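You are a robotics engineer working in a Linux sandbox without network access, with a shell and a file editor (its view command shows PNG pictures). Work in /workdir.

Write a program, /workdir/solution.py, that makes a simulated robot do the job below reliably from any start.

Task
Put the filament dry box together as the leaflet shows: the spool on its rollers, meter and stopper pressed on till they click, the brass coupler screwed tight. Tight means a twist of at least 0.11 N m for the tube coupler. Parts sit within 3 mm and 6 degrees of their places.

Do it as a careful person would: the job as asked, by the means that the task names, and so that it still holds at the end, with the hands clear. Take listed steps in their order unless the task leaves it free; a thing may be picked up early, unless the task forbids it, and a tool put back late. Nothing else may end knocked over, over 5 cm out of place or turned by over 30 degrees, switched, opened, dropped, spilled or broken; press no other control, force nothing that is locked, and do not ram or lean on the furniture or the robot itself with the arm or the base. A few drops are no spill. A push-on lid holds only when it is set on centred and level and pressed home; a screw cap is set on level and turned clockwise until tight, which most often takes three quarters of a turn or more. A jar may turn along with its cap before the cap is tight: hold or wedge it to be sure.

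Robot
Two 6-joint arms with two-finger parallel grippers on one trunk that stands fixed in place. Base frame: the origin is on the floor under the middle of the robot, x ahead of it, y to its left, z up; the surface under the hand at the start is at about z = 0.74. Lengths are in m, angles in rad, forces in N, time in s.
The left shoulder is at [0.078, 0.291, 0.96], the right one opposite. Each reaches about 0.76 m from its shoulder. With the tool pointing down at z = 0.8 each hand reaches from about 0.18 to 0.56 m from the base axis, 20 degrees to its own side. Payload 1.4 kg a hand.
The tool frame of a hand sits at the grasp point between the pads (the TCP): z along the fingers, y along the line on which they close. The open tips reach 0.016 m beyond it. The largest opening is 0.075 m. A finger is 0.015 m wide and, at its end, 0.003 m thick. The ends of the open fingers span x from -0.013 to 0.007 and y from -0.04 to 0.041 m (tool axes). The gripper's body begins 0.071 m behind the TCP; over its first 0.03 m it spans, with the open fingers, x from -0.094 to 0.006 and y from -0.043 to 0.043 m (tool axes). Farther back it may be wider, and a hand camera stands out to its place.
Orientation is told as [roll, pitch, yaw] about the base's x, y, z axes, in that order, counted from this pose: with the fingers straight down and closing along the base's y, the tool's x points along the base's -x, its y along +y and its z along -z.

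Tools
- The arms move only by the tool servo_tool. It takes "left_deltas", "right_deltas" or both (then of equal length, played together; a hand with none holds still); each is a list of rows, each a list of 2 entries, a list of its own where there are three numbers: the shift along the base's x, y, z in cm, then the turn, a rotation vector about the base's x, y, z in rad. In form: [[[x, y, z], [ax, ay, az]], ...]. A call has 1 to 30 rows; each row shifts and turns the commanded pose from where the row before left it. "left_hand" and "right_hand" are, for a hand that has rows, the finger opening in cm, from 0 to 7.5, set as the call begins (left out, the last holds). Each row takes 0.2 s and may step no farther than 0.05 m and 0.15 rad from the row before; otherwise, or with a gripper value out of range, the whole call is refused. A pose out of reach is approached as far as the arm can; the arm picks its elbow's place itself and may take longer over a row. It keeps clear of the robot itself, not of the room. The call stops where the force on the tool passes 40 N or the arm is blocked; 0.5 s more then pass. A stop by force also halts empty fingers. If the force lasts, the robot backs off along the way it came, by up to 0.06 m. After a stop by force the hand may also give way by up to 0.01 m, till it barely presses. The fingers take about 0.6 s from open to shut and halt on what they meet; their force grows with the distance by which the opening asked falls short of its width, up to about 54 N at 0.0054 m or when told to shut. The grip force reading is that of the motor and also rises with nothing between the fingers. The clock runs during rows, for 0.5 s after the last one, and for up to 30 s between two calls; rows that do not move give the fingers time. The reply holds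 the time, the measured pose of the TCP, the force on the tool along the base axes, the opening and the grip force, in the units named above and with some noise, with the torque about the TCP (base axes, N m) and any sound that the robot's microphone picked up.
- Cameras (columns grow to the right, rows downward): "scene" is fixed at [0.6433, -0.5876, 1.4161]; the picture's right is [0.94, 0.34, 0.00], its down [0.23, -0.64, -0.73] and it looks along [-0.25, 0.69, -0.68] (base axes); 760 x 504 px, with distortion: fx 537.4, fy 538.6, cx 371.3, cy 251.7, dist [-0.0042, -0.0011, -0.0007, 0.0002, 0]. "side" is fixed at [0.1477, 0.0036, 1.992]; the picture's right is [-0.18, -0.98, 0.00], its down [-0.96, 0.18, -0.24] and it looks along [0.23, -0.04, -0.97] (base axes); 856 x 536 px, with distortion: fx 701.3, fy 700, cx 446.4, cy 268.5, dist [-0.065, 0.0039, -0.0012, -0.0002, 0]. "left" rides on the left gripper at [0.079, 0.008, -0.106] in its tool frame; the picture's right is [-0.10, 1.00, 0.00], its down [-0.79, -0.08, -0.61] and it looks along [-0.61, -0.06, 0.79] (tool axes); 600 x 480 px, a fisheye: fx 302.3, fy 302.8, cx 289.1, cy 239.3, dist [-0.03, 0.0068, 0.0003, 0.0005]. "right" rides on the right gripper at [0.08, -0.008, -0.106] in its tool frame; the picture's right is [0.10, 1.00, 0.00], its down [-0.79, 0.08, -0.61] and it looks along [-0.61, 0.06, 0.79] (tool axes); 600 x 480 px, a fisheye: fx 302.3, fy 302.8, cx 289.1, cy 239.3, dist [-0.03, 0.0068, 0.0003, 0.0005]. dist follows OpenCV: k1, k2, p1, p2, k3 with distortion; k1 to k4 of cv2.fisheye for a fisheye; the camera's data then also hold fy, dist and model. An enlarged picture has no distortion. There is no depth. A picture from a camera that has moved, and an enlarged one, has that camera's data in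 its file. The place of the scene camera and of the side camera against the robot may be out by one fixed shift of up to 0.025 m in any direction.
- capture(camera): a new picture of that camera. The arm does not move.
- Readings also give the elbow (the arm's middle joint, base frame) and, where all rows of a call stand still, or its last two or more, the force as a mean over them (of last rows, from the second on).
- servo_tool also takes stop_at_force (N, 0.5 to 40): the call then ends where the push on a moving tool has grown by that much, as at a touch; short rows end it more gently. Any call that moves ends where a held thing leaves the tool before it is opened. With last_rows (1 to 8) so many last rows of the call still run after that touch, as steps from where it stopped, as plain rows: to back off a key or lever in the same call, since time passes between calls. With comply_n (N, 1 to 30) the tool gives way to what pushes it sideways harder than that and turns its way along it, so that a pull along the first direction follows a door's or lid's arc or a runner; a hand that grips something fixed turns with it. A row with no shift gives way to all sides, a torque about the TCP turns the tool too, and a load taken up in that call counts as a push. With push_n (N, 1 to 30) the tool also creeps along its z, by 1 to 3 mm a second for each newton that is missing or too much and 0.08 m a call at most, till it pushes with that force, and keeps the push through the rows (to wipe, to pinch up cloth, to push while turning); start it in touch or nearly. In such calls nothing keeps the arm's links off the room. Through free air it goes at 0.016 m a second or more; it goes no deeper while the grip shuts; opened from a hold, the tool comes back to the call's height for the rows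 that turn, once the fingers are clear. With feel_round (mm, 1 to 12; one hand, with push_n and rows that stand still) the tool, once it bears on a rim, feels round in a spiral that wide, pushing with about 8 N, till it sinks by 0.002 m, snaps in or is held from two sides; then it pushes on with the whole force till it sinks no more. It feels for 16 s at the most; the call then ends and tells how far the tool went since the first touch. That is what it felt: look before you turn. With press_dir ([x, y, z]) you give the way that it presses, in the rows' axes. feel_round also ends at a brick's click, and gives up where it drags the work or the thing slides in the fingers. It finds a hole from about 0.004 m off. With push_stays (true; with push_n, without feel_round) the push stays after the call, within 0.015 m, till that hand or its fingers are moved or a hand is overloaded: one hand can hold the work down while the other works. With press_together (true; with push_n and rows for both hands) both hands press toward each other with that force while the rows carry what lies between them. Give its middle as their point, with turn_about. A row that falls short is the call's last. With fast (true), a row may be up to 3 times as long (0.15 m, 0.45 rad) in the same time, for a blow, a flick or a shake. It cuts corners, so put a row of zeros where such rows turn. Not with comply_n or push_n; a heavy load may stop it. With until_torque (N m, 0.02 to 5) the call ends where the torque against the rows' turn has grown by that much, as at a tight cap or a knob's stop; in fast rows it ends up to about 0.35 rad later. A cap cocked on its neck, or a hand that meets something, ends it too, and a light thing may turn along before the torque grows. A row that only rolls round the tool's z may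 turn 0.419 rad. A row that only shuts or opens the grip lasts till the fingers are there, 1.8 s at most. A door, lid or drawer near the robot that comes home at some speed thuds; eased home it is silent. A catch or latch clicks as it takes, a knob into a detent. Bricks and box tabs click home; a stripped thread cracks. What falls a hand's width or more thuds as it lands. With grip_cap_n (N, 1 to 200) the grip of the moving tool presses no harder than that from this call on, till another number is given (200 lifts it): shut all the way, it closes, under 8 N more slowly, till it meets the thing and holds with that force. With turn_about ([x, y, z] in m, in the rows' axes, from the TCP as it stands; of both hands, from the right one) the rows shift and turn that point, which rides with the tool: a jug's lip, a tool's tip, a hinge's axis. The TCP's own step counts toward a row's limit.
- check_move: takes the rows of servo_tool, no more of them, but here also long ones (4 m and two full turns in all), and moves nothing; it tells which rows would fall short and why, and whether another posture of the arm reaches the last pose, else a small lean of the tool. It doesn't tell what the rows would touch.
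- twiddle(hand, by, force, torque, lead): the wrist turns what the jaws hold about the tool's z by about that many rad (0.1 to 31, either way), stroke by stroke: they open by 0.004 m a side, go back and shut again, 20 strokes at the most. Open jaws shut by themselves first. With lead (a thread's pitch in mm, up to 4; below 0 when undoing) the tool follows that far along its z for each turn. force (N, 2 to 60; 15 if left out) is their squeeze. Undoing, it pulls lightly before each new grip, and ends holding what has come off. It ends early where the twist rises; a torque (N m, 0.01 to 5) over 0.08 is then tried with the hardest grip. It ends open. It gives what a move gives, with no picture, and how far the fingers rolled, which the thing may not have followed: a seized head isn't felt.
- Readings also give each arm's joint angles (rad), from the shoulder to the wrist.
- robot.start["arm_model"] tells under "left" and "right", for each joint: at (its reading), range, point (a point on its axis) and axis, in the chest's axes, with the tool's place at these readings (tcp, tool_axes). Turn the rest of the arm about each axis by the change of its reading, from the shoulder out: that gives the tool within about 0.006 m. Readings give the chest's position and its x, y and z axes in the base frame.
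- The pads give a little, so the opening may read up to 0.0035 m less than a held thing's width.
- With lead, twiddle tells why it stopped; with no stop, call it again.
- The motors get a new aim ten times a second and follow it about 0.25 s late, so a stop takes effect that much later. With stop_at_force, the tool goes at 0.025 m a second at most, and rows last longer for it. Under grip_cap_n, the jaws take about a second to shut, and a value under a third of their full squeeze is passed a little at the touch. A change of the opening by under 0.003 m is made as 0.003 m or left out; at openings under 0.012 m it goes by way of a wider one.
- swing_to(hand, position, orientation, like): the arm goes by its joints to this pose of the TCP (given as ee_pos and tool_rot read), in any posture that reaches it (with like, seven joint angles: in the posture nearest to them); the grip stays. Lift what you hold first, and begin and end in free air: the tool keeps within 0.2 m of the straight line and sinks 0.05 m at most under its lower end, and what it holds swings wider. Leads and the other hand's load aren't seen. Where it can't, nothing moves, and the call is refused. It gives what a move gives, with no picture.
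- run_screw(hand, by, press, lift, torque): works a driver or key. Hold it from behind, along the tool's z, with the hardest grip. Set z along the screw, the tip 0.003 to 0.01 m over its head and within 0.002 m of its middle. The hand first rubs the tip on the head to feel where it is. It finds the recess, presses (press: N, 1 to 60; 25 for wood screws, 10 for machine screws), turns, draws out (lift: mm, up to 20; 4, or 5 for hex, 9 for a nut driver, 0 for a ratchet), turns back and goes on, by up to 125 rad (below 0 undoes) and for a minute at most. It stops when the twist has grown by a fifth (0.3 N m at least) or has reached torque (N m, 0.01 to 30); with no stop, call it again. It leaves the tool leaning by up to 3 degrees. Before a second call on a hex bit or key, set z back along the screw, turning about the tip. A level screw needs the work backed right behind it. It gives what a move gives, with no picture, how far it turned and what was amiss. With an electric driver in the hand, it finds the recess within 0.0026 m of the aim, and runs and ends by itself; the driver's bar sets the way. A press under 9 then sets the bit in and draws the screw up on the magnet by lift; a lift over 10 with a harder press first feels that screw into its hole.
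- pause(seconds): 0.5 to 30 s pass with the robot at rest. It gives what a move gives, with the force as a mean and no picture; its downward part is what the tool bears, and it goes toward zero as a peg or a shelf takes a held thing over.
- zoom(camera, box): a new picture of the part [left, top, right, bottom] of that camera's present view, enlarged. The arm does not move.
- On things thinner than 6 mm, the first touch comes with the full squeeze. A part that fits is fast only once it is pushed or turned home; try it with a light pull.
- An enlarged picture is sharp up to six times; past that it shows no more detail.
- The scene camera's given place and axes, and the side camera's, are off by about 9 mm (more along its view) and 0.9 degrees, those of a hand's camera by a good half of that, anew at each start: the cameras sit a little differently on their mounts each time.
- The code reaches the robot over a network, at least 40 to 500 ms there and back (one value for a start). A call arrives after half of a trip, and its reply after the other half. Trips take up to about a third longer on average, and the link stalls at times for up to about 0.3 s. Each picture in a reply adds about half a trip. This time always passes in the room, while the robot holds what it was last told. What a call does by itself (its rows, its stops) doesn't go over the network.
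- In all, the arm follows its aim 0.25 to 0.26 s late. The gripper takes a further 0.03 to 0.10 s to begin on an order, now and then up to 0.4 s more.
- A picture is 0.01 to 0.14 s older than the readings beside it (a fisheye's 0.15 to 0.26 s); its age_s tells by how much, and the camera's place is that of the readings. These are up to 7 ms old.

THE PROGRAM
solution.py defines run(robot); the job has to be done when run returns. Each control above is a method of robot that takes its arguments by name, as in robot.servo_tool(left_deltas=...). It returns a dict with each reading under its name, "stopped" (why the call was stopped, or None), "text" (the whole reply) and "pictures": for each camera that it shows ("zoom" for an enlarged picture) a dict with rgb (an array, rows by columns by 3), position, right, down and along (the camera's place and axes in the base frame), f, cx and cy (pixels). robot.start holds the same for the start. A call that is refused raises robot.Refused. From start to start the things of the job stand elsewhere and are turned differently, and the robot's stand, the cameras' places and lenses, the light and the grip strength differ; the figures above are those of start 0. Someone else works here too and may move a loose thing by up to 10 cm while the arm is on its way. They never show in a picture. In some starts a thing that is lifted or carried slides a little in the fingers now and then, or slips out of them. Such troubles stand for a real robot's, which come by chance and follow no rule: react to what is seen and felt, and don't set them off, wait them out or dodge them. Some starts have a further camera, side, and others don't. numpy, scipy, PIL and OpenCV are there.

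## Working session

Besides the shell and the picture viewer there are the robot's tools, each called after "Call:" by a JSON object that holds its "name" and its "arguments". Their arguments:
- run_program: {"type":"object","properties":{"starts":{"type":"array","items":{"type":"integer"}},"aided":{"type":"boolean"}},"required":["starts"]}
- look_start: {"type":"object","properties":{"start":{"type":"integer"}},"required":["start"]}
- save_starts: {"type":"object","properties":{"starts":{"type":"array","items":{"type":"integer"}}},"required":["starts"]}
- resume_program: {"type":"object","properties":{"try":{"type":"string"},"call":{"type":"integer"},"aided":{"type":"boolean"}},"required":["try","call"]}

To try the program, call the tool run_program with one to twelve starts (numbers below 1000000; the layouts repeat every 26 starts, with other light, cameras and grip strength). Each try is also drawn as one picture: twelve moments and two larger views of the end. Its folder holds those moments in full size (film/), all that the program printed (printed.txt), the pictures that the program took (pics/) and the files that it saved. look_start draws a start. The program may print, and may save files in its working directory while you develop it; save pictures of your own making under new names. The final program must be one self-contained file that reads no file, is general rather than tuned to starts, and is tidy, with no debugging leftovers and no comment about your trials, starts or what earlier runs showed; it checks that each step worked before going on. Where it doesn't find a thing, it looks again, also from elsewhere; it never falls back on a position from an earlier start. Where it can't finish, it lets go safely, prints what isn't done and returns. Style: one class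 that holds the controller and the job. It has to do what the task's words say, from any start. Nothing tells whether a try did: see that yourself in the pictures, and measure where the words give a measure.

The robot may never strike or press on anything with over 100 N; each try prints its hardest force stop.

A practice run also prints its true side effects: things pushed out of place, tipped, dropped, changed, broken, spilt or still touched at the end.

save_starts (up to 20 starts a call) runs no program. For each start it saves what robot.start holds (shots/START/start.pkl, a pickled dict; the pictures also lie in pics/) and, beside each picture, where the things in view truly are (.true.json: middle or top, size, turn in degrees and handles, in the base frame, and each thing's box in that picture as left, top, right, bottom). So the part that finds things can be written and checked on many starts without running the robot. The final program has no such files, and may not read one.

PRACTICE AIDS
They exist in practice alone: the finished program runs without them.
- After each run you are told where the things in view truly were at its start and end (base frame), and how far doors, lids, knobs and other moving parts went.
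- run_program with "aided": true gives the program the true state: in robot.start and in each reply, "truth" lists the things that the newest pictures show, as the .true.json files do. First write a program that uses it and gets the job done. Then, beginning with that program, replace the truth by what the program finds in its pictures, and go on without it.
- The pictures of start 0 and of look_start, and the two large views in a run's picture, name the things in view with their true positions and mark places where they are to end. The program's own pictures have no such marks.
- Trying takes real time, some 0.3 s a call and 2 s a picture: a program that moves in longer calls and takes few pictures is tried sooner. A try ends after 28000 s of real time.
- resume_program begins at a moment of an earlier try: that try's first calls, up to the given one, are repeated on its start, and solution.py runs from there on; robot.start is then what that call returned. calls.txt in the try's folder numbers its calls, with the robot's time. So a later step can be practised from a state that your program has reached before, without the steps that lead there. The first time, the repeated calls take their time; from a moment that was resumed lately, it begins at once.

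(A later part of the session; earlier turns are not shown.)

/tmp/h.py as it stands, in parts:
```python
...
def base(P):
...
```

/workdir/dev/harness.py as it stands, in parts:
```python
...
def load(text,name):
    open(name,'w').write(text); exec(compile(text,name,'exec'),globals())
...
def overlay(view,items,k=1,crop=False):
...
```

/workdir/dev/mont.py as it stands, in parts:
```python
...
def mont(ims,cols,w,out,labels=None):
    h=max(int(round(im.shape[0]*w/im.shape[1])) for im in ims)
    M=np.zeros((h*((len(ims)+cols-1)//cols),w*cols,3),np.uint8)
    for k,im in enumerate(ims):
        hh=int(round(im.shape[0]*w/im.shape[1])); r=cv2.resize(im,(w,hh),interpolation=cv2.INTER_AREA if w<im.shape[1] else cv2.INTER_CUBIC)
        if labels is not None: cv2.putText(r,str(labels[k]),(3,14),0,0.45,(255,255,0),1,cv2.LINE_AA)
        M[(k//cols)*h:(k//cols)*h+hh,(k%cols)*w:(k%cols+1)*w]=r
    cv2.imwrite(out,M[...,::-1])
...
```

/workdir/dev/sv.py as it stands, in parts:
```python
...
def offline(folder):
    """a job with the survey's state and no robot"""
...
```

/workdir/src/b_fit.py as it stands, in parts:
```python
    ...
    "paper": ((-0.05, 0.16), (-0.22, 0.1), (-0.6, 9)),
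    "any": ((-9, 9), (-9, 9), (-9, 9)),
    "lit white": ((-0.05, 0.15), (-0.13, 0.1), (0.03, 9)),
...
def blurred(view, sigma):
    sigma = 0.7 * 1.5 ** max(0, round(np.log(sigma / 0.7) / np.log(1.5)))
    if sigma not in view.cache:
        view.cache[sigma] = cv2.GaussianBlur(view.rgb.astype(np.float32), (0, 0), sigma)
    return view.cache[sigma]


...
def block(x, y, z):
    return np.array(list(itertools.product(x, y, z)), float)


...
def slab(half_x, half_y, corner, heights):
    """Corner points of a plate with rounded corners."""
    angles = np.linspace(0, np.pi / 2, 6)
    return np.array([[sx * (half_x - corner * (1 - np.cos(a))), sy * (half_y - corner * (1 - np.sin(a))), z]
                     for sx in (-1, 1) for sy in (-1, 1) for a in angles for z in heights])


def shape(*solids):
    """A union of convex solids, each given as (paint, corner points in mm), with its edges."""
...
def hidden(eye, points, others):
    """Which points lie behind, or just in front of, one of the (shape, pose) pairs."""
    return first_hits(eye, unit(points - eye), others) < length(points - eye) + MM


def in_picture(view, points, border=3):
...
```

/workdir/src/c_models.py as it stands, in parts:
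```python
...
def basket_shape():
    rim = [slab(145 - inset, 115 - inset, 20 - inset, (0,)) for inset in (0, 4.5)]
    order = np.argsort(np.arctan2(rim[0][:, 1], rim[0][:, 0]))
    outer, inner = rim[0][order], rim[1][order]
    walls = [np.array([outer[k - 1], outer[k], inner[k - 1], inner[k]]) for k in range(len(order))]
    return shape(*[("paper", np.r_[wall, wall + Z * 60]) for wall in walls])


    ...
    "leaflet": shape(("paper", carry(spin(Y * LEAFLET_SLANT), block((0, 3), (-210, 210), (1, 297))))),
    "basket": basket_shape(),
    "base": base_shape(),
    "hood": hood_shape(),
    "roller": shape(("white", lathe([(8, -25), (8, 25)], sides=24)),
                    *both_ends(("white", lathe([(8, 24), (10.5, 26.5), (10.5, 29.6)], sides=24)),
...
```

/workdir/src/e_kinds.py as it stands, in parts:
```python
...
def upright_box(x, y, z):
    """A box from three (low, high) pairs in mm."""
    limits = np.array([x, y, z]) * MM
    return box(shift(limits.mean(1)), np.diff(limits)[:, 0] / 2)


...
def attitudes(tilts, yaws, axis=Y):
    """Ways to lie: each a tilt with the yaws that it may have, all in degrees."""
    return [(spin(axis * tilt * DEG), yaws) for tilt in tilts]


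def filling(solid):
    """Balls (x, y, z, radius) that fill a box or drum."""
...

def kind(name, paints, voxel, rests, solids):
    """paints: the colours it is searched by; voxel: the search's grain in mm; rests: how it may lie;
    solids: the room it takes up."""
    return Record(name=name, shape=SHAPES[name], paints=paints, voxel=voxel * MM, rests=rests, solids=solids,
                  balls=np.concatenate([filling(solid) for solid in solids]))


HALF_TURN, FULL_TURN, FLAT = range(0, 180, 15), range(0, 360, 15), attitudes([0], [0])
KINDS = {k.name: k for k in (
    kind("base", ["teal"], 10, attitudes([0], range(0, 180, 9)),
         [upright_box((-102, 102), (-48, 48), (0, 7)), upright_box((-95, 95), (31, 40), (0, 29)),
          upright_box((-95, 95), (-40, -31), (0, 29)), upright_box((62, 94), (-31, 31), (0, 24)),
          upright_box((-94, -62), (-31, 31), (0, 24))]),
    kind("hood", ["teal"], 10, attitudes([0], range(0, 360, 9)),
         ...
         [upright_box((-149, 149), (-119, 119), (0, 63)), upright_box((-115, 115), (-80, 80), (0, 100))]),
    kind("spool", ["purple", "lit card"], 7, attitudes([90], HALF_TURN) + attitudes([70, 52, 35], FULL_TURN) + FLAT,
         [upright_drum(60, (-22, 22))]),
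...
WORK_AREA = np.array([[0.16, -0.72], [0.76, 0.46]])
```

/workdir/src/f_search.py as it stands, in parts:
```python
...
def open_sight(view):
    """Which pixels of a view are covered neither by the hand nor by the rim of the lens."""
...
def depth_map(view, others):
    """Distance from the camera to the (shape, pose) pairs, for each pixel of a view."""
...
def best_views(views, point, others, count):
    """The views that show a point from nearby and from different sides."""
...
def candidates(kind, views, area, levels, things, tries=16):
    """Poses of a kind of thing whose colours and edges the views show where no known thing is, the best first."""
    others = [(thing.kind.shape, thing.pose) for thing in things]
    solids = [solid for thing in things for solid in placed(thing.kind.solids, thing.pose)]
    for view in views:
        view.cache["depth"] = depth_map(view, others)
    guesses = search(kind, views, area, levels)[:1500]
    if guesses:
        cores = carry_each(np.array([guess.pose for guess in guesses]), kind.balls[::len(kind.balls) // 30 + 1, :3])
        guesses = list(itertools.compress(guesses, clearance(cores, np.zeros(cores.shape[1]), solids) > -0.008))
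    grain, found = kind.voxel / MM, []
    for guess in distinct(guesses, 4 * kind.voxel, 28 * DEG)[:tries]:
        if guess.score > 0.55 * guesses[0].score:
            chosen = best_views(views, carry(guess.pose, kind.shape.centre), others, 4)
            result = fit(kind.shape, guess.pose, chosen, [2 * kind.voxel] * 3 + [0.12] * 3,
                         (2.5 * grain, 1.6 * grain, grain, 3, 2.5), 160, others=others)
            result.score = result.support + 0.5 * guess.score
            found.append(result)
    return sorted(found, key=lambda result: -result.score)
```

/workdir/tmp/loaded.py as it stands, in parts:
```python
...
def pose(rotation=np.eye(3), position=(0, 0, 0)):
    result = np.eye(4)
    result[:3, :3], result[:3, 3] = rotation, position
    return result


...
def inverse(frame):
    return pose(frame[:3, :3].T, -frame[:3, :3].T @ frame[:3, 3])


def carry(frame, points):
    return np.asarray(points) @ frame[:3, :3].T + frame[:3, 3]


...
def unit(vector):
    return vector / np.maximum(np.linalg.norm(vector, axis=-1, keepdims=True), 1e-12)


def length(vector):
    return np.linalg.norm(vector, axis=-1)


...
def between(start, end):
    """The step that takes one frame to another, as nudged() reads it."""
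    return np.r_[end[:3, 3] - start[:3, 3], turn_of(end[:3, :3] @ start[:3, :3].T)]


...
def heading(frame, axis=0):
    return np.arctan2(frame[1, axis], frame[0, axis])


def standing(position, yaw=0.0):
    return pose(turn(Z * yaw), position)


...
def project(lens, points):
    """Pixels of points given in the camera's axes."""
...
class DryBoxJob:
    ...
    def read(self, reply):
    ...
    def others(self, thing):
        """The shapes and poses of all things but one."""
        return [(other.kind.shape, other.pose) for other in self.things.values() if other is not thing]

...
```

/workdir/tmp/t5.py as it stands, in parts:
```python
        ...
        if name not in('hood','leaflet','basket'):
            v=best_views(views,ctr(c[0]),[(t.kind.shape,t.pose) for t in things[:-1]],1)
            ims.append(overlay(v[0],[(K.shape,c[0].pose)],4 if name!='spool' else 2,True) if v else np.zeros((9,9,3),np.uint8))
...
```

View /workdir/tmp/m.png

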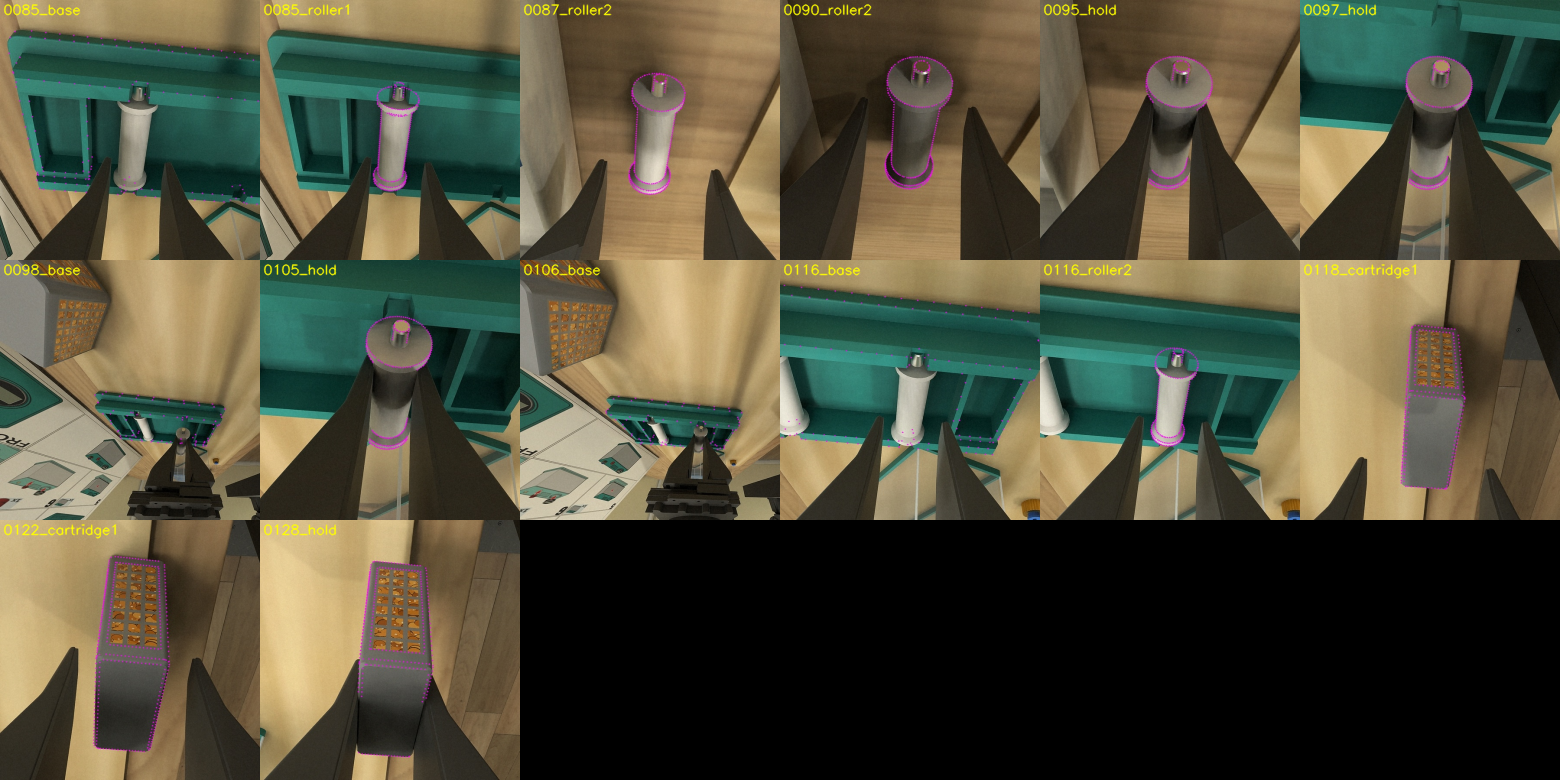

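```bash
cd /workdir; python - <<'E'
import pickle
d=pickle.load(open('runs/013_start22/tape.pkl','rb'))
for n,k,r in d['log'][-5:]:
    print('-----',n,{a:(b if 'deltas' not in a else len(b)) for a,b in k.items()})
    if n in('servo_tool','swing_to'): print('\n'.join(l for l in r['text'].split('\n') if not l.startswith(('left','chest','truth')))[:1500]); print([x for x in r if not x.startswith('left')])
E
tail -8 runs/013_start22/calls.txt | cut -c1-200
```

```text
----- servo_tool {'right_deltas': 1, 'right_hand': 0, 'grip_cap_n': 15}
t: 259.0
right_ee_pos: [0.2453, -0.1459, 0.7966]
right_tool_rot: [-0.003, -0.203, 1.473]
right_ft_force: [2.3, 0.7, 0.2]
right_mean force: [2.49, 1.11, -0.31]
right_wrist_torque: [0.01, 0.07, 0.02]
right_opening: 0.0215
right_finger_force: 14.5
right_joint angles: [0.723, 0.148, 0.0, 2.456, 0.386, 1.436, -0.738]
right_elbow: [0.1041, -0.2608, 1.2211]
right joints allow a turn about the tool's z of: [2.967, -0.524]
['stopped', 'text', 't', 'right_ee_pos', 'right_tool_rot', 'right_ft_force', 'right_mean force', 'right_wrist_torque', 'right_opening', 'right_finger_force', 'right_joint angles', 'right_elbow', "right joints allow a turn about the tool's z of", 'chest position', 'chest axes', 'truth', 'pictures']
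----- servo_tool {'right_deltas': 8}
t: 261.4
right_ee_pos: [0.2461, -0.1451, 0.8288]
right_tool_rot: [-0.012, -0.211, 1.475]
right_ft_force: [-0.7, -0.1, -2.2]
right_mean force: [0.45, -0.57, -2.57]
right_wrist_torque: [0.04, -0.01, 0.03]
right_opening: 0.0215
right_finger_force: 14.6
right_joint angles: [0.723, 0.045, 0.0, 2.403, 0.531, 1.436, -0.74]
right_elbow: [0.0839, -0.2789, 1.224]
right joints allow a turn about the tool's z of: [2.967, -1.222]
['stopped', 'text', 't', 'right_ee_pos', 'right_tool_rot', 'right_ft_force', 'right_mean force', 'right_wrist_torque', 'right_opening', 'right_finger_force', 'right_joint angles', 'right_elbow', "right joints allow a turn about the tool's z of", 'chest position', 'chest axes', 'truth', 'pictures']
----- zoom {'camera': 'right', 'box': [191, 115, 378, 302]}
----- servo_tool {'right_deltas': 30}
t: 263.7
right_ee_pos: [0.2677, -0.1289, 0.879]
right_tool_rot: [0.019, -0.099, 1.536]
right_ft_force: [-2.1, -2.2, 0.5]
right_wrist_torque: [0.07, 0.01, -0.01]
right_opening: 0.0036
right_finger_force: 0.0
right_joint angles: [0.752, 0.129, 0.0, 2.086, 0.869, 1.487, -0.782]
right_elbow: [0.0989, -0.263, 1.222]
right joints allow a turn about the tool's z of: [2.967, -1.222]
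stopped in row 6 (right hand): the held thing left the tool; the commanded pose is now the measured one
['stopped', 'text', 't', 'right_ee_pos', 'right_tool_rot', 'right_ft_force', 'right_wrist_torque', 'right_opening', 'right_finger_force', 'right_joint angles', 'right_elbow', "right joints allow a turn about the tool's z of", 'chest position', 'chest axes', 'stopped in row 6 (right hand)', 'truth', 'pictures']
----- swing_to {'hand': 'right', 'position': [0.2677, -0.1289, 0.879], 'orientation': [0.019, -0.099, 1.536], 'like': [0.752, 0.129, 0.0, 2.086, 0.869, 1.487, -0.782]}
t: 264.6
right_ee_pos: [0.2677, -0.1289, 0.8791]
right_tool_rot: [0.019, -0.101, 1.534]
right_ft_force: [0.1, 0.0, 0.9]
right_wrist_torque: [-0.03, 0.0, 0.0]
right_opening: 0.0
right_finger_force: 32.9
right_joint angles: [0.75, 0.129, 0.0, 2.086, 0.869, 1.485, -0.782]
right_elbow: [0.0989, -0.263, 1.222]
['stopped', 'text', 't', 'right_ee_pos', 'right_tool_rot', 'right_ft_force', 'right_wrist_torque', 'right_opening', 'right_finger_force', 'right_joint angles', 'right_elbow', 'chest position', 'chest axes', 'truth', 'pictures']
123 254.1 s servo_tool
124 255.4 s servo_tool
125 256.7 s servo_tool
126 259.0 s servo_tool
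127 261.4 s servo_tool
128 261.5 s zoom
129 263.7 s servo_tool
130 264.6 s swing_to
```

```bash
cd /workdir
python - <<'E'
def sub(p,*pairs):
    s=open(p).read()
    for a,b in pairs:
        assert s.count(a)==1,(p,a,s.count(a)); s=s.replace(a,b)
    open(p,'w').write(s)
open('/workdir/dev/edit.py','w').write('''def sub(p,*pairs):
    p='/workdir/src/'+p if '/' not in p else p
    s=open(p).read()
    for a,b in pairs:
        assert s.count(a)==1,(p,a,s.count(a)); s=s.replace(a,b)
    open(p,'w').write(s)
def replace_def(p,name,text):
    """replace a function/method (with decorators) by new text"""
    import re
    p='/workdir/src/'+p if '/' not in p else p
    L=open(p).read().split('\\n'); i=[k for k,l in enumerate(L) if re.match(r'\\s*def '+name+r'\\(',l)]; assert len(i)==1,(name,i); i=i[0]
    ind=len(L[i])-len(L[i].lstrip()); j=i+1
    while j<len(L) and (not L[j].strip() or len(L[j])-len(L[j].lstrip())>ind): j+=1
    while not L[j-1].strip(): j-=1
    while L[i-1].strip().startswith('@'): i-=1
    new=text.strip('\\n').split('\\n') if text.strip() else []
    if not new and i>0 and not L[i-1].strip(): i-=1
    open(p,'w').write('\\n'.join(L[:i]+new+L[j:]))
''')
E
python - <<'E'
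import sys; sys.path.insert(0,'/workdir/dev')
from sv import *
# orthomosaic of the survey views to see whether bare places, the board, the cradle and the rest can be told
ims=[]
for s in (22,9):
    job=offline(f'/workdir/runs/011_start{s}')
    xs=np.arange(0.14,0.72,0.001); ys=np.arange(-0.62,0.5,0.001)
    P=np.stack(np.meshgrid(xs,ys,[0.745],indexing='ij'),-1)[:,:,0].astype(np.float32)
    st=[]
    for v in job.views:
        loc=carry(inverse(v.pose),P); px=project(v.lens,loc).astype(np.float32)
        im=cv2.remap(np.log(v.rgb.astype(np.float32)+4)-v.tone,px,None,cv2.INTER_LINEAR)
        d=cv2.remap((open_sight(v)*depth_map(v,job.others(None))).astype(np.float32),px,None,cv2.INTER_NEAREST)
        im[(d<length(loc))|(length(loc)>0.6)]=np.nan; st.append(im)
    import warnings; warnings.simplefilter('ignore')
    m=np.nan_to_num(np.nanmedian(st,0),nan=-3); ims.append(np.clip(np.exp(m)*150,0,255).astype(np.uint8)[::-1,::-1])
cv2.imwrite('/workdir/tmp/m.png',np.vstack(ims)[...,::-1])
E
```

```text
(no output)
```

View /workdir/tmp/m.png

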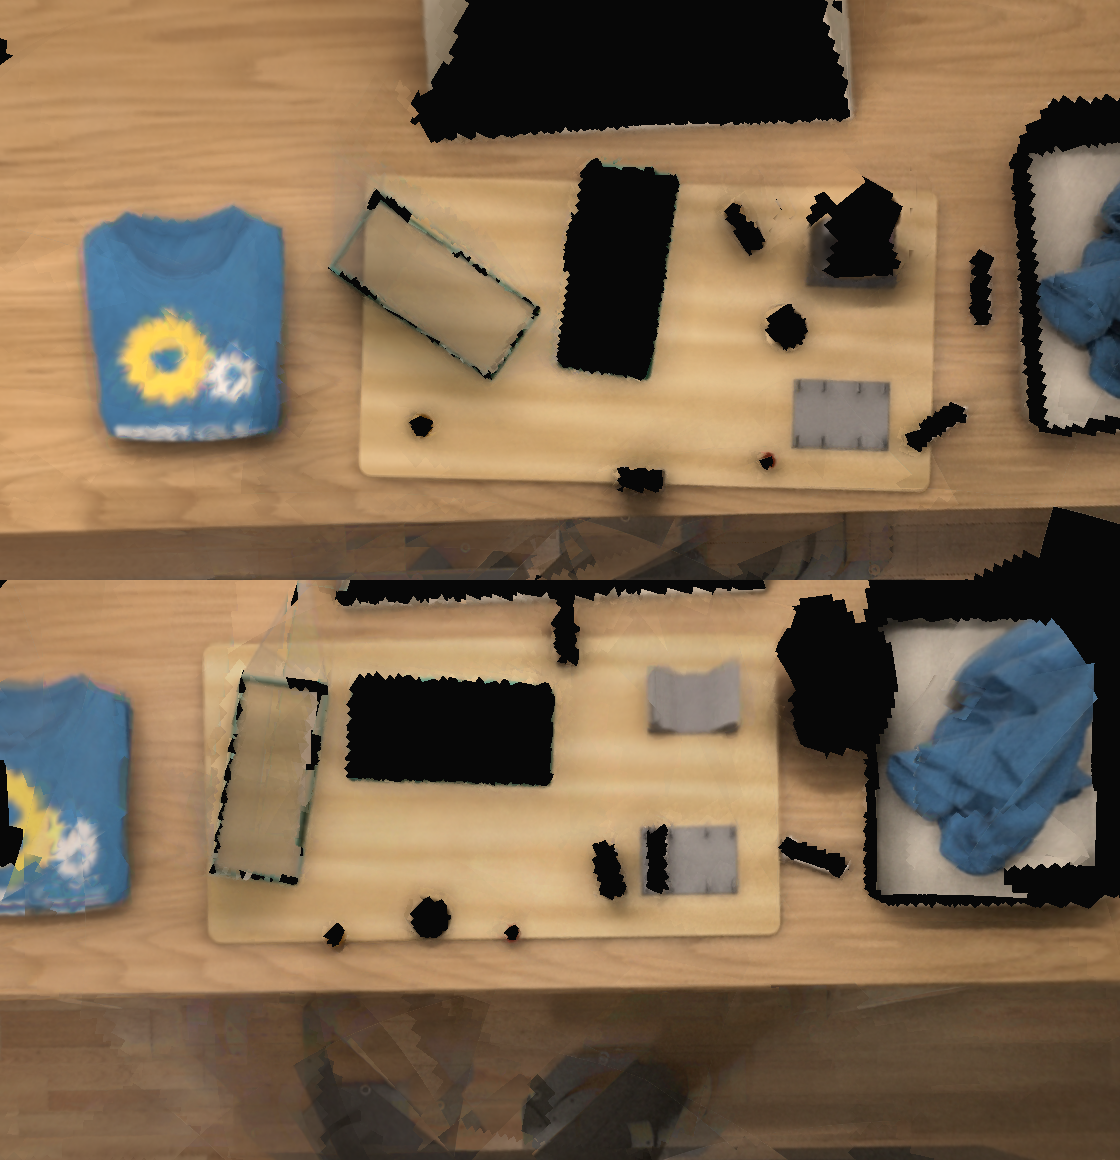

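```bash
cd /workdir; python - <<'E'
import json,glob,numpy as np
np.set_printoptions(suppress=True,precision=1,linewidth=170)
for s in range(26):
    T={}
    for f in glob.glob(f'shots/{s}/pics/*.true.json'):
        d=json.load(open(f)); d=d if isinstance(d,list) else d.get('things',d)
        for t in d: T.setdefault(t['name'],t)
    if s==0: print(T['spool cradle'],T['roller rest'],T['dry box kit board'])
    b=T['dry box kit board']; y=np.radians(b['yaw']); R=np.array([[np.cos(y),np.sin(y)],[-np.sin(y),np.cos(y)]])
    print(s,np.array(b['centre'])*1000,b['yaw'],*[(R@(np.array(T[n]['centre'][:2])-b['centre'][:2])*1000,T[n]['yaw']-b['yaw']) for n in('spool cradle','roller rest') if n in T],[ (n[:6],np.array(T[n]['centre'])*1000) for n in T if 'shirt' in n and 'basket' not in n][:1])
E
```

```text
{'name': 'spool cradle', 'centre': [0.54, -0.25, 0.753], 'size': [0.088, 0.06, 0.015], 'yaw': -90.0, 'tilt': 0, 'foot_top_z': [0.746, 0.761], 'box': [536, 213, 565, 224]} {'name': 'roller rest', 'centre': [0.384, -0.245, 0.752], 'size': [0.096, 0.068, 0.012], 'yaw': -90.0, 'tilt': 0, 'foot_top_z': [0.746, 0.758]} {'name': 'dry box kit board', 'centre': [0.46, -0.05, 0.743], 'size': [0.57, 0.3, 0.006], 'yaw': -90.0, 'tilt': 0, 'foot_top_z': [0.74, 0.746], 'box': [277, 169, 603, 376]}
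0 [460. -50. 743.] -90.0 (array([200.,  80.]), 0.0) (array([195., -76.]), 0.0) [('folded', array([455., 395., 771.]))]
1 [413.   8. 743.] -89.0 (array([191.4,  80.7]), 0.0) (array([195.7, -76.4]), -1.0) [('folded', array([405., 445., 771.]))]
2 [460.   0. 743.] -90.0 (array([195., -76.]), 0.0) [('blue t', array([ 488., -499.,  777.]))]
3 [447.   3. 743.] -91.0 (array([195.3, -74.6]), 0.0) [('folded', array([455., 445., 771.]))]
4 [456.  17. 743.] -88.0 (array([200.9,  79. ]), 0.0) (array([194.4, -76.8]), 0.0) [('folded', array([455., 445., 771.]))]
5 [401.   3. 743.] -88.0 (array([200. ,  81.1]), 0.0) (array([195.5, -74.9]), 0.0) [('folded', array([405., 445., 771.]))]
6 [ 426. -152.  743.] -90.0 (array([200.,  79.]), 0.0) (array([195., -77.]), 0.0) [('folded', array([405., 295., 771.]))]
7 [455.  48. 743.] -88.0 (array([195.5, -74.9]), 0.0) [('blue t', array([ 487., -454.,  776.]))]
8 [355. -46. 743.] -88.0 (array([200.8,  78. ]), 0.0) (array([194.4, -77.8]), 0.0) [('folded', array([355., 395., 771.]))]
9 [510.   0. 743.] -90.0 (array([200.,  80.]), 0.0) (array([195., -76.]), 0.0) [('folded', array([505., 445., 771.]))]
10 [410. -50. 743.] -90.0 (array([195., -76.]), 0.0) [('blue t', array([ 438., -549.,  777.]))]
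11 [462.  12. 743.] -91.0 (array([200.7,  78.5]), 0.0) (array([194.4, -77.6]), 0.0) [('folded', array([455., 445., 771.]))]
12 [ 409. -144.  743.] -91.0 (array([199.6,  79.5]), 0.0) (array([194.3, -75.6]), 0.0) [('folded', array([405., 295., 771.]))]
13 [410.  50. 743.] -90.0 (array([195., -76.]), 0.0) [('blue t', array([ 438., -449.,  777.]))]
14 [357.   1. 743.] -89.0 (array([199.4,  80.5]), 0.0) (array([193.7, -74.4]), 0.0) [('folded', array([355., 445., 771.]))]
15 [410.   0. 743.] -90.0 (array([200.,  80.]), 0.0) (array([195., -76.]), 0.0) [('folded', array([405., 445., 771.]))]
16 [ 445. -106.  743.] -89.0 (array([200.4,  80.5]), 0.0) (array([195.7, -75.4]), 0.0) [('blue t', array([ 488., -602.,  776.]))]
17 [ 416. -181.  743.] -88.0 (array([200. ,  81.1]), 0.0) (array([194.5, -74.8]), 0.0) [('folded', array([405., 295., 771.]))]
18 [345. -34. 743.] -92.0 (array([199.3,  82. ]), 0.0) (array([194.7, -74.2]), 0.0) [('folded', array([355., 395., 771.]))]
19 [360. -50. 743.] -90.0 (array([200.,  80.]), 0.0) (array([195., -76.]), 0.0) [('folded', array([355., 395., 771.]))]
20 [ 450. -106.  743.] -92.0 (array([194.7, -75.2]), 0.0) [('folded', array([455., 345., 771.]))]
21 [ 410. -100.  743.] -90.0 (array([200.,  80.]), 0.0) (array([195., -76.]), 0.0) [('folded', array([405., 345., 771.]))]
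22 [ 393. -155.  743.] -93.0 (array([199.1,  80.5]), 0.0) (array([195.2, -75.9]), 0.0) [('folded', array([405., 295., 771.]))]
23 [360. -60. 743.] -91.0 (array([200.6,  80.5]), 0.0) (array([195.3, -75.6]), 0.0) [('folded', array([355., 395., 771.]))]
24 [456. -96. 743.] -89.0 (array([200.4,  78.5]), 0.0) (array([194.7, -77.4]), 0.0) [('folded', array([455., 345., 771.]))]
25 [462. -98. 743.] -89.0 (array([200.4,  78.5]), 0.0) (array([193.7, -77.4]), 0.0) [('folded', array([455., 345., 771.]))]
```

```bash
cd /workdir; python - <<'E'
import sys; sys.path.insert(0,'/workdir/dev')
from sv import *
import json
ims=[]
for s in (9,22,0):
    job=offline(f'/workdir/runs/011_start{s}')
    T={}
    for f in glob.glob(f'shots/{s}/pics/*.true.json'):
        d=json.load(open(f)); d=d if isinstance(d,list) else d.get('things',d)
        for t in d: T.setdefault(t['name'],[]).append(t)
    print(s,[(t['centre'],t['yaw']) for t in T['spool roller']][:4])
    b=T['roller base'][0]; base=job.things['base'].pose; d=(heading(base)-b['yaw']*DEG+np.pi/2)%np.pi-np.pi/2
    A=standing([*base[:2,3],0],d)@inverse(standing([*b['centre'][:2],0],0))
    bd=T['dry box kit board'][0]; F=A@standing([*bd['centre'][:2],0.74],bd['yaw']*DEG)
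    for c,m in (((195,-76,10),shape(("any",block((147,243),(-110,-42),(6,10))))),((200,80,10),shape(("any",block((156,244),(50,110),(6,21)))))):
        vs=best_views(job.views,carry(F,np.array(c)*MM),job.others(None),4)
        vs.sort(key=lambda v:unit(v.pose[:3,3]-carry(F,np.array(c)*MM))[2])
        ims+=[overlay(v,[(m,F)],4,True) for v in (vs[:1]+vs[-1:])]
    # colours of board and table
    out=[]
    for pts in (block(np.linspace(-270,130,12),np.linspace(-130,130,8),(6,)),block(np.linspace(-270,270,20),(-175,175,190),(0,))):
        P=carry(F,pts*MM); f=[]
        for v in job.views:
            ok=in_picture(v,P)&~hidden(v.pose[:3,3],P,[*v.blockers,*job.others(None)]); px=project(v.lens,carry(inverse(v.pose),P[ok])).astype(int)
            t=np.log(blurred(v,1.5)[px[:,1],px[:,0]]+4)-v.tone; f.append(np.c_[t[:,0]-t[:,1],t[:,2]-t[:,1],t[:,1]])
        out.append(np.percentile(np.concatenate(f),[15,50,85],axis=0).T*100)
    print(out[0].round(),out[1].round(),sep='\n')
mont(ims,4,380,'/workdir/tmp/m.png')
E
```

```text
9 [([0.434, -0.166, 0.759], -90.0), ([0.435, -0.318, 0.75], 161.0), ([0.434, -0.166, 0.759], -90.0), ([0.435, -0.318, 0.75], 161.0)]
[[ 15.  18.  20.]
 [-36. -33. -28.]
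 [-15.   8.  18.]]
[[ 20.  24.  26.]
 [-34. -32. -27.]
 [-21.  -8.   2.]]
22 [([0.293, -0.44, 0.753], 31.0), ([0.427, -0.488, 0.75], 90.0), ([0.293, -0.44, 0.753], 31.0), ([0.427, -0.488, 0.75], 90.0)]
[[ 17.  20.  22.]
 [-38. -34. -29.]
 [-15.   2.  17.]]
[[ 23.  26.  27.]
 [-38. -35. -31.]
 [-30. -17.  -8.]]
0 [([0.379, -0.318, 0.756], -105.0), ([0.384, -0.276, 0.759], -90.0), ([0.379, -0.318, 0.756], -105.0), ([0.384, -0.276, 0.759], -90.0)]
[[ 14.  20.  21.]
 [-38. -34. -29.]
 [-28.   0.  14.]]
[[ 23.  25.  27.]
 [-36. -34. -31.]
 [-28. -13.  -3.]]
```

View /workdir/tmp/m.png

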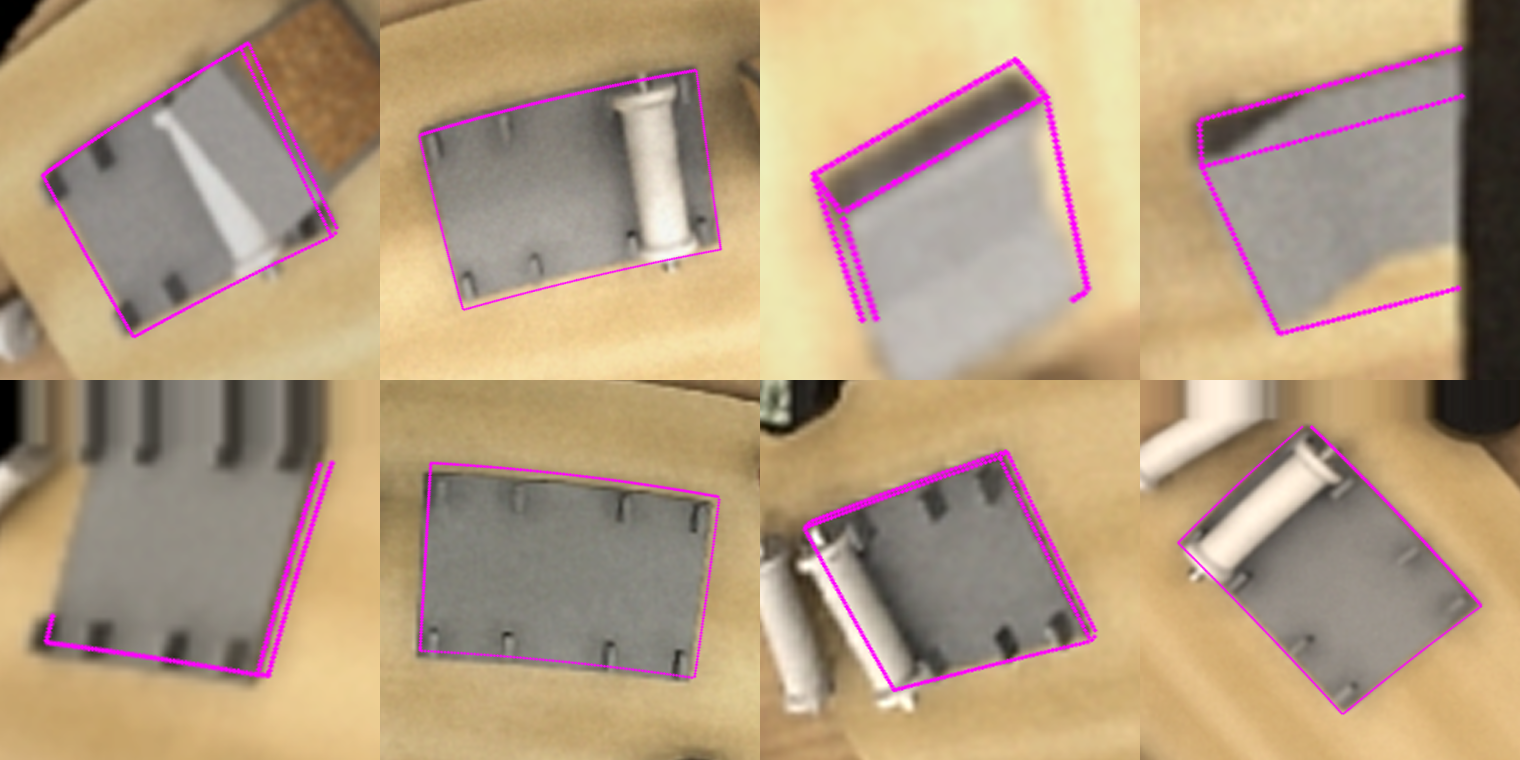

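```bash
cd /workdir; python - <<'E'
import sys; sys.path.insert(0,'/workdir/dev')
from edit import *
sub('b_fit.py',('''    "any": (''','''    "pale": ((0.08, 0.225), (-0.46, -0.22), (-0.5, 9)),\n    "any": ('''))
sub('c_models.py',('''    "basket": basket_shape(),''','''    "basket": basket_shape(),
    "board": shape(("pale", slab(285, 150, 8, (0, 6))), ("grey", block((147, 243), (-110, -42), (5, 8.5))),
                   *[("grey", np.r_[block((156, 244), (50, 110), (5, 9)), block(end, (50, 110), (21,))])
                     for end in ((156, 159), (241, 244))]),'''))
sub('e_kinds.py',('''    kind("spool",''','''    kind("board", ["lit grey", "pale"], 10, attitudes([0], range(0, 360, 3)),
         [upright_box((-285, 285), (-150, 150), (0, 6)), upright_box((147, 243), (-110, -42), (0, 8.5)),
          upright_box((147, 243), (-110, -101), (0, 18)), upright_box((147, 243), (-51, -42), (0, 18)),
          upright_box((156, 244), (50, 110), (0, 12)), upright_box((156, 172), (50, 110), (0, 21)),
          upright_box((228, 244), (50, 110), (0, 21))]),
    kind("spool",'''))
E
cat > tmp/t6.py <<'E'
import sys; sys.path.insert(0,'/workdir/dev')
from sv import *
import json
for s in sys.argv[1:]:
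    job=offline(f'/workdir/runs/011_start{s}'); T={}
    for f in glob.glob(f'shots/{s}/pics/*.true.json'):
        d=json.load(open(f)); d=d if isinstance(d,list) else d.get('things',d)
        for t in d: T.setdefault(t['name'],[]).append(t)
    b=T['roller base'][0]; base=job.things['base'].pose; d=(heading(base)-b['yaw']*DEG+np.pi/2)%np.pi-np.pi/2
    A=standing([*base[:2,3],0],d)@inverse(standing([*b['centre'][:2],0],0))
    bd=T['dry box kit board'][0]; F=A@standing([*bd['centre'][:2],0.74],bd['yaw']*DEG); t0=time.process_time()
    c=candidates(KINDS['board'],job.views,WORK_AREA,[TABLE],job.things.values(),6)
    print(s,round(time.process_time()-t0),*[f'| {x.support*100:.0f}/{x.score*100:.0f} {np.round(between(F,x.pose)*1000)}' for x in c[:3]])
E
(python tmp/t6.py 0 1 2 3 8 > tmp/a.txt 2>&1 &) ; python tmp/t6.py 9 14 16 22 23 > tmp/b.txt 2>&1; sleep 3; cat tmp/a.txt tmp/b.txt
```

```text
0 2 | 21/42 [  -2. -210.   -1.    8.    0.    2.] | 9/32 [-42.  15.   3. -17. -15. 228.] | 5/27 [ -32.   32.   -0.  -17.  -64. -552.]
1 2 | 11/39 [-29.  -5.  -1.  10. -58. 140.] | 0/30 [-1. -4.  0.  0.  0. 63.] | 6/30 [-74. -43.   6.   1. -42. 426.]
2 2 | 18/40 [  -2. -216.   -3.    1.  -12.   -0.] | 6/28 [ -48.    2.    6.   21.  -38. -465.] | 6/27 [-67.  11.   7. -32. -53. 301.]
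3 2 | 51/87 [-1.  1. -0. -2.  4. -0.] | 12/45 [-18.   4.   3.  18. -47.  81.] | 7/35 [  41.  -18.   11.   46.   28. -244.]
8 2 | 13/45 [-31. -12.  -0.  24. -89. 151.] | 0/40 [ -7. -11.   0.   0.   0.  66.] | 0/32 [  33.   -1.    0.    0.    0. -196.]
9 2 | 49/84 [-1. -0. -0.  1. 10. -5.] | 6/36 [-56.   9.   4. -18. -42. 244.] | 6/29 [-86. -56.  -4.  -4. -78. 483.]
14 2 | 5/31 [-58.  13.   5. -10. -65. 278.] | 5/29 [ -61.   22.   -1.   37.  -15. -412.] | 0/28 [-12.   7.   0.   0.   0.  81.]
16 1 | 12/41 [-30.  -7.   6.  25. -78. 133.] | 0/35 [-3. -6.  0.  0.  0. 25.] | 13/35 [   27.  -393.    -7.   -59.    69. -3082.]
22 2 | 6/28 [ -51.   24.   -3.    5.  -42. -444.] | 0/27 [-5. -2.  0.  0.  0. 37.] | 4/27 [-57.  11.   5. -29. -10. 295.]
23 2 | 7/31 [-49.  15.   7. -24. -75. 247.] | 5/28 [ -38.   19.    1.   30.   20. -514.] | 0/27 [  6.  -1.   0.   0.   0. -16.]
```

```bash
cd /workdir; python - <<'E'
import sys; sys.path.insert(0,'/workdir/dev')
from edit import *
replace_def('e_kinds.py','kind','''
def kind(name, paints, voxel, rests, solids):
    """paints: the colours it is searched by; voxel: the search's grain in mm; rests: how it may lie;
    solids: the room it takes up."""
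    balls = np.concatenate([filling(solid) for solid in solids])
    return Record(name=name, shape=SHAPES[name], paints=paints, voxel=voxel * MM, rests=rests, solids=solids, balls=balls,
                  core=np.random.default_rng(0).choice(balls[:, :3], 30), size=length(SHAPES[name].high - SHAPES[name].low))
''')
replace_def('f_search.py','best_views','''
def best_views(views, points, others, count):
    """The views that show most of some points, from nearby and from different sides."""
    usable = []
    for view in views:
        eye, shown = view.pose[:3, 3], points[in_picture(view, points, 8)]
        share = np.sum(~hidden(eye, shown, [*view.blockers, *others])) / len(points)
        if share > 0.2:
            usable.append(Record(view=view, direction=unit(eye - points.mean(0)), merit=share / length(eye - points.mean(0))))
    chosen = []
    while usable and len(chosen) < count:
        best = usable.pop(int(np.argmax([each.merit for each in usable])))
        chosen.append(best.view)
        for each in usable:
            each.merit *= min(1, 0.5 + length(each.direction - best.direction))
    return chosen
''')
sub('f_search.py',("kind.balls[::len(kind.balls) // 30 + 1, :3])","kind.core)"),
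("best_views(views, carry(guess.pose, kind.shape.centre), others, 4)","best_views(views, carry(guess.pose, kind.core), others, 4)"),
("[2 * kind.voxel] * 3 + [0.12] * 3,","spread,"),
("    grain, found = kind.voxel / MM, []\n","""    grain, found = kind.voxel / MM, []
    spread = np.array([2 * kind.voxel] * 3 + [0.12] * 3)
    if kind.size > 0.35:
        spread[2:5] = 0.001, 0.002, 0.002
"""))
E
sed -i 's/best_views(views,ctr(c\[0\]),/best_views(views,ctr(c[0])[None],/' tmp/t5.py
(python tmp/t6.py 0 1 2 3 8 > tmp/a.txt 2>&1 &) ; python tmp/t6.py 9 14 16 22 23 > tmp/b.txt 2>&1; sleep 3; cat tmp/a.txt tmp/b.txt
```

```text
0 2 | 54/81 [-0.  0. -0.  0.  0. -2.] | 18/39 [  -1. -207.   -0.   -0.    0.    2.] | 7/29 [-39.  13.   0.  -0.  -0. 216.]
1 2 | 36/66 [-0. -0.  0.  0.  1. -3.] | 13/41 [-27.  -5.   0.   0.  -0. 131.] | 14/37 [   27.  -390.    -0.    -0.    -0. -3093.]
2 2 | 44/66 [-0.  0.  0.  1.  1. -5.] | 14/37 [  -2. -215.   -1.   -0.    0.   -2.] | 7/28 [-64.  10.   0.  -0.   0. 289.]
3 2 | 47/83 [-2.  1. -1.  1.  1.  0.] | 14/47 [-15.   6.  -0.   0.   0.  72.] | 9/36 [  40.  -16.    0.   -0.    0. -236.]
8 2 | 48/89 [-0. -1. -0.  1.  2. -1.] | 53/85 [-0. -1. -0.  0.  2. -2.] | 19/44 [   16.  -390.     0.    -0.     0. -3138.]
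9 2 | 46/81 [-1. -0. -0.  0.  2. -4.] | 5/35 [-54.   7.   0.  -0.  -0. 251.] | 8/34 [  29.  -12.    0.    0.   -0. -148.]
14 2 | 42/70 [-0.  1.  1. -0.  1. -1.] | 20/44 [  8.  -2.   1.  -0.   0. -47.] | 7/33 [-53.  12.   0.  -0.  -0. 285.]
16 2 | 51/86 [-0. -1.  1.  0.  1. -3.] | 44/75 [ 1. -1.  0. -0.  1. -8.] | 11/41 [-22.  -9.   1.  -0.  -0. 104.]
22 2 | 47/75 [ 2. -1.  0.  0.  1.  9.] | 19/42 [ 11.  -4.   0.   0.   0. -40.] | 6/28 [-58.  11.   0.  -0.   0. 289.]
23 2 | 50/76 [-0. -1. -0.  0.  1. -1.] | 7/31 [-49.  13.   1.  -0.  -0. 254.] | 4/27 [ -39.   18.    0.    0.    0. -491.]
```

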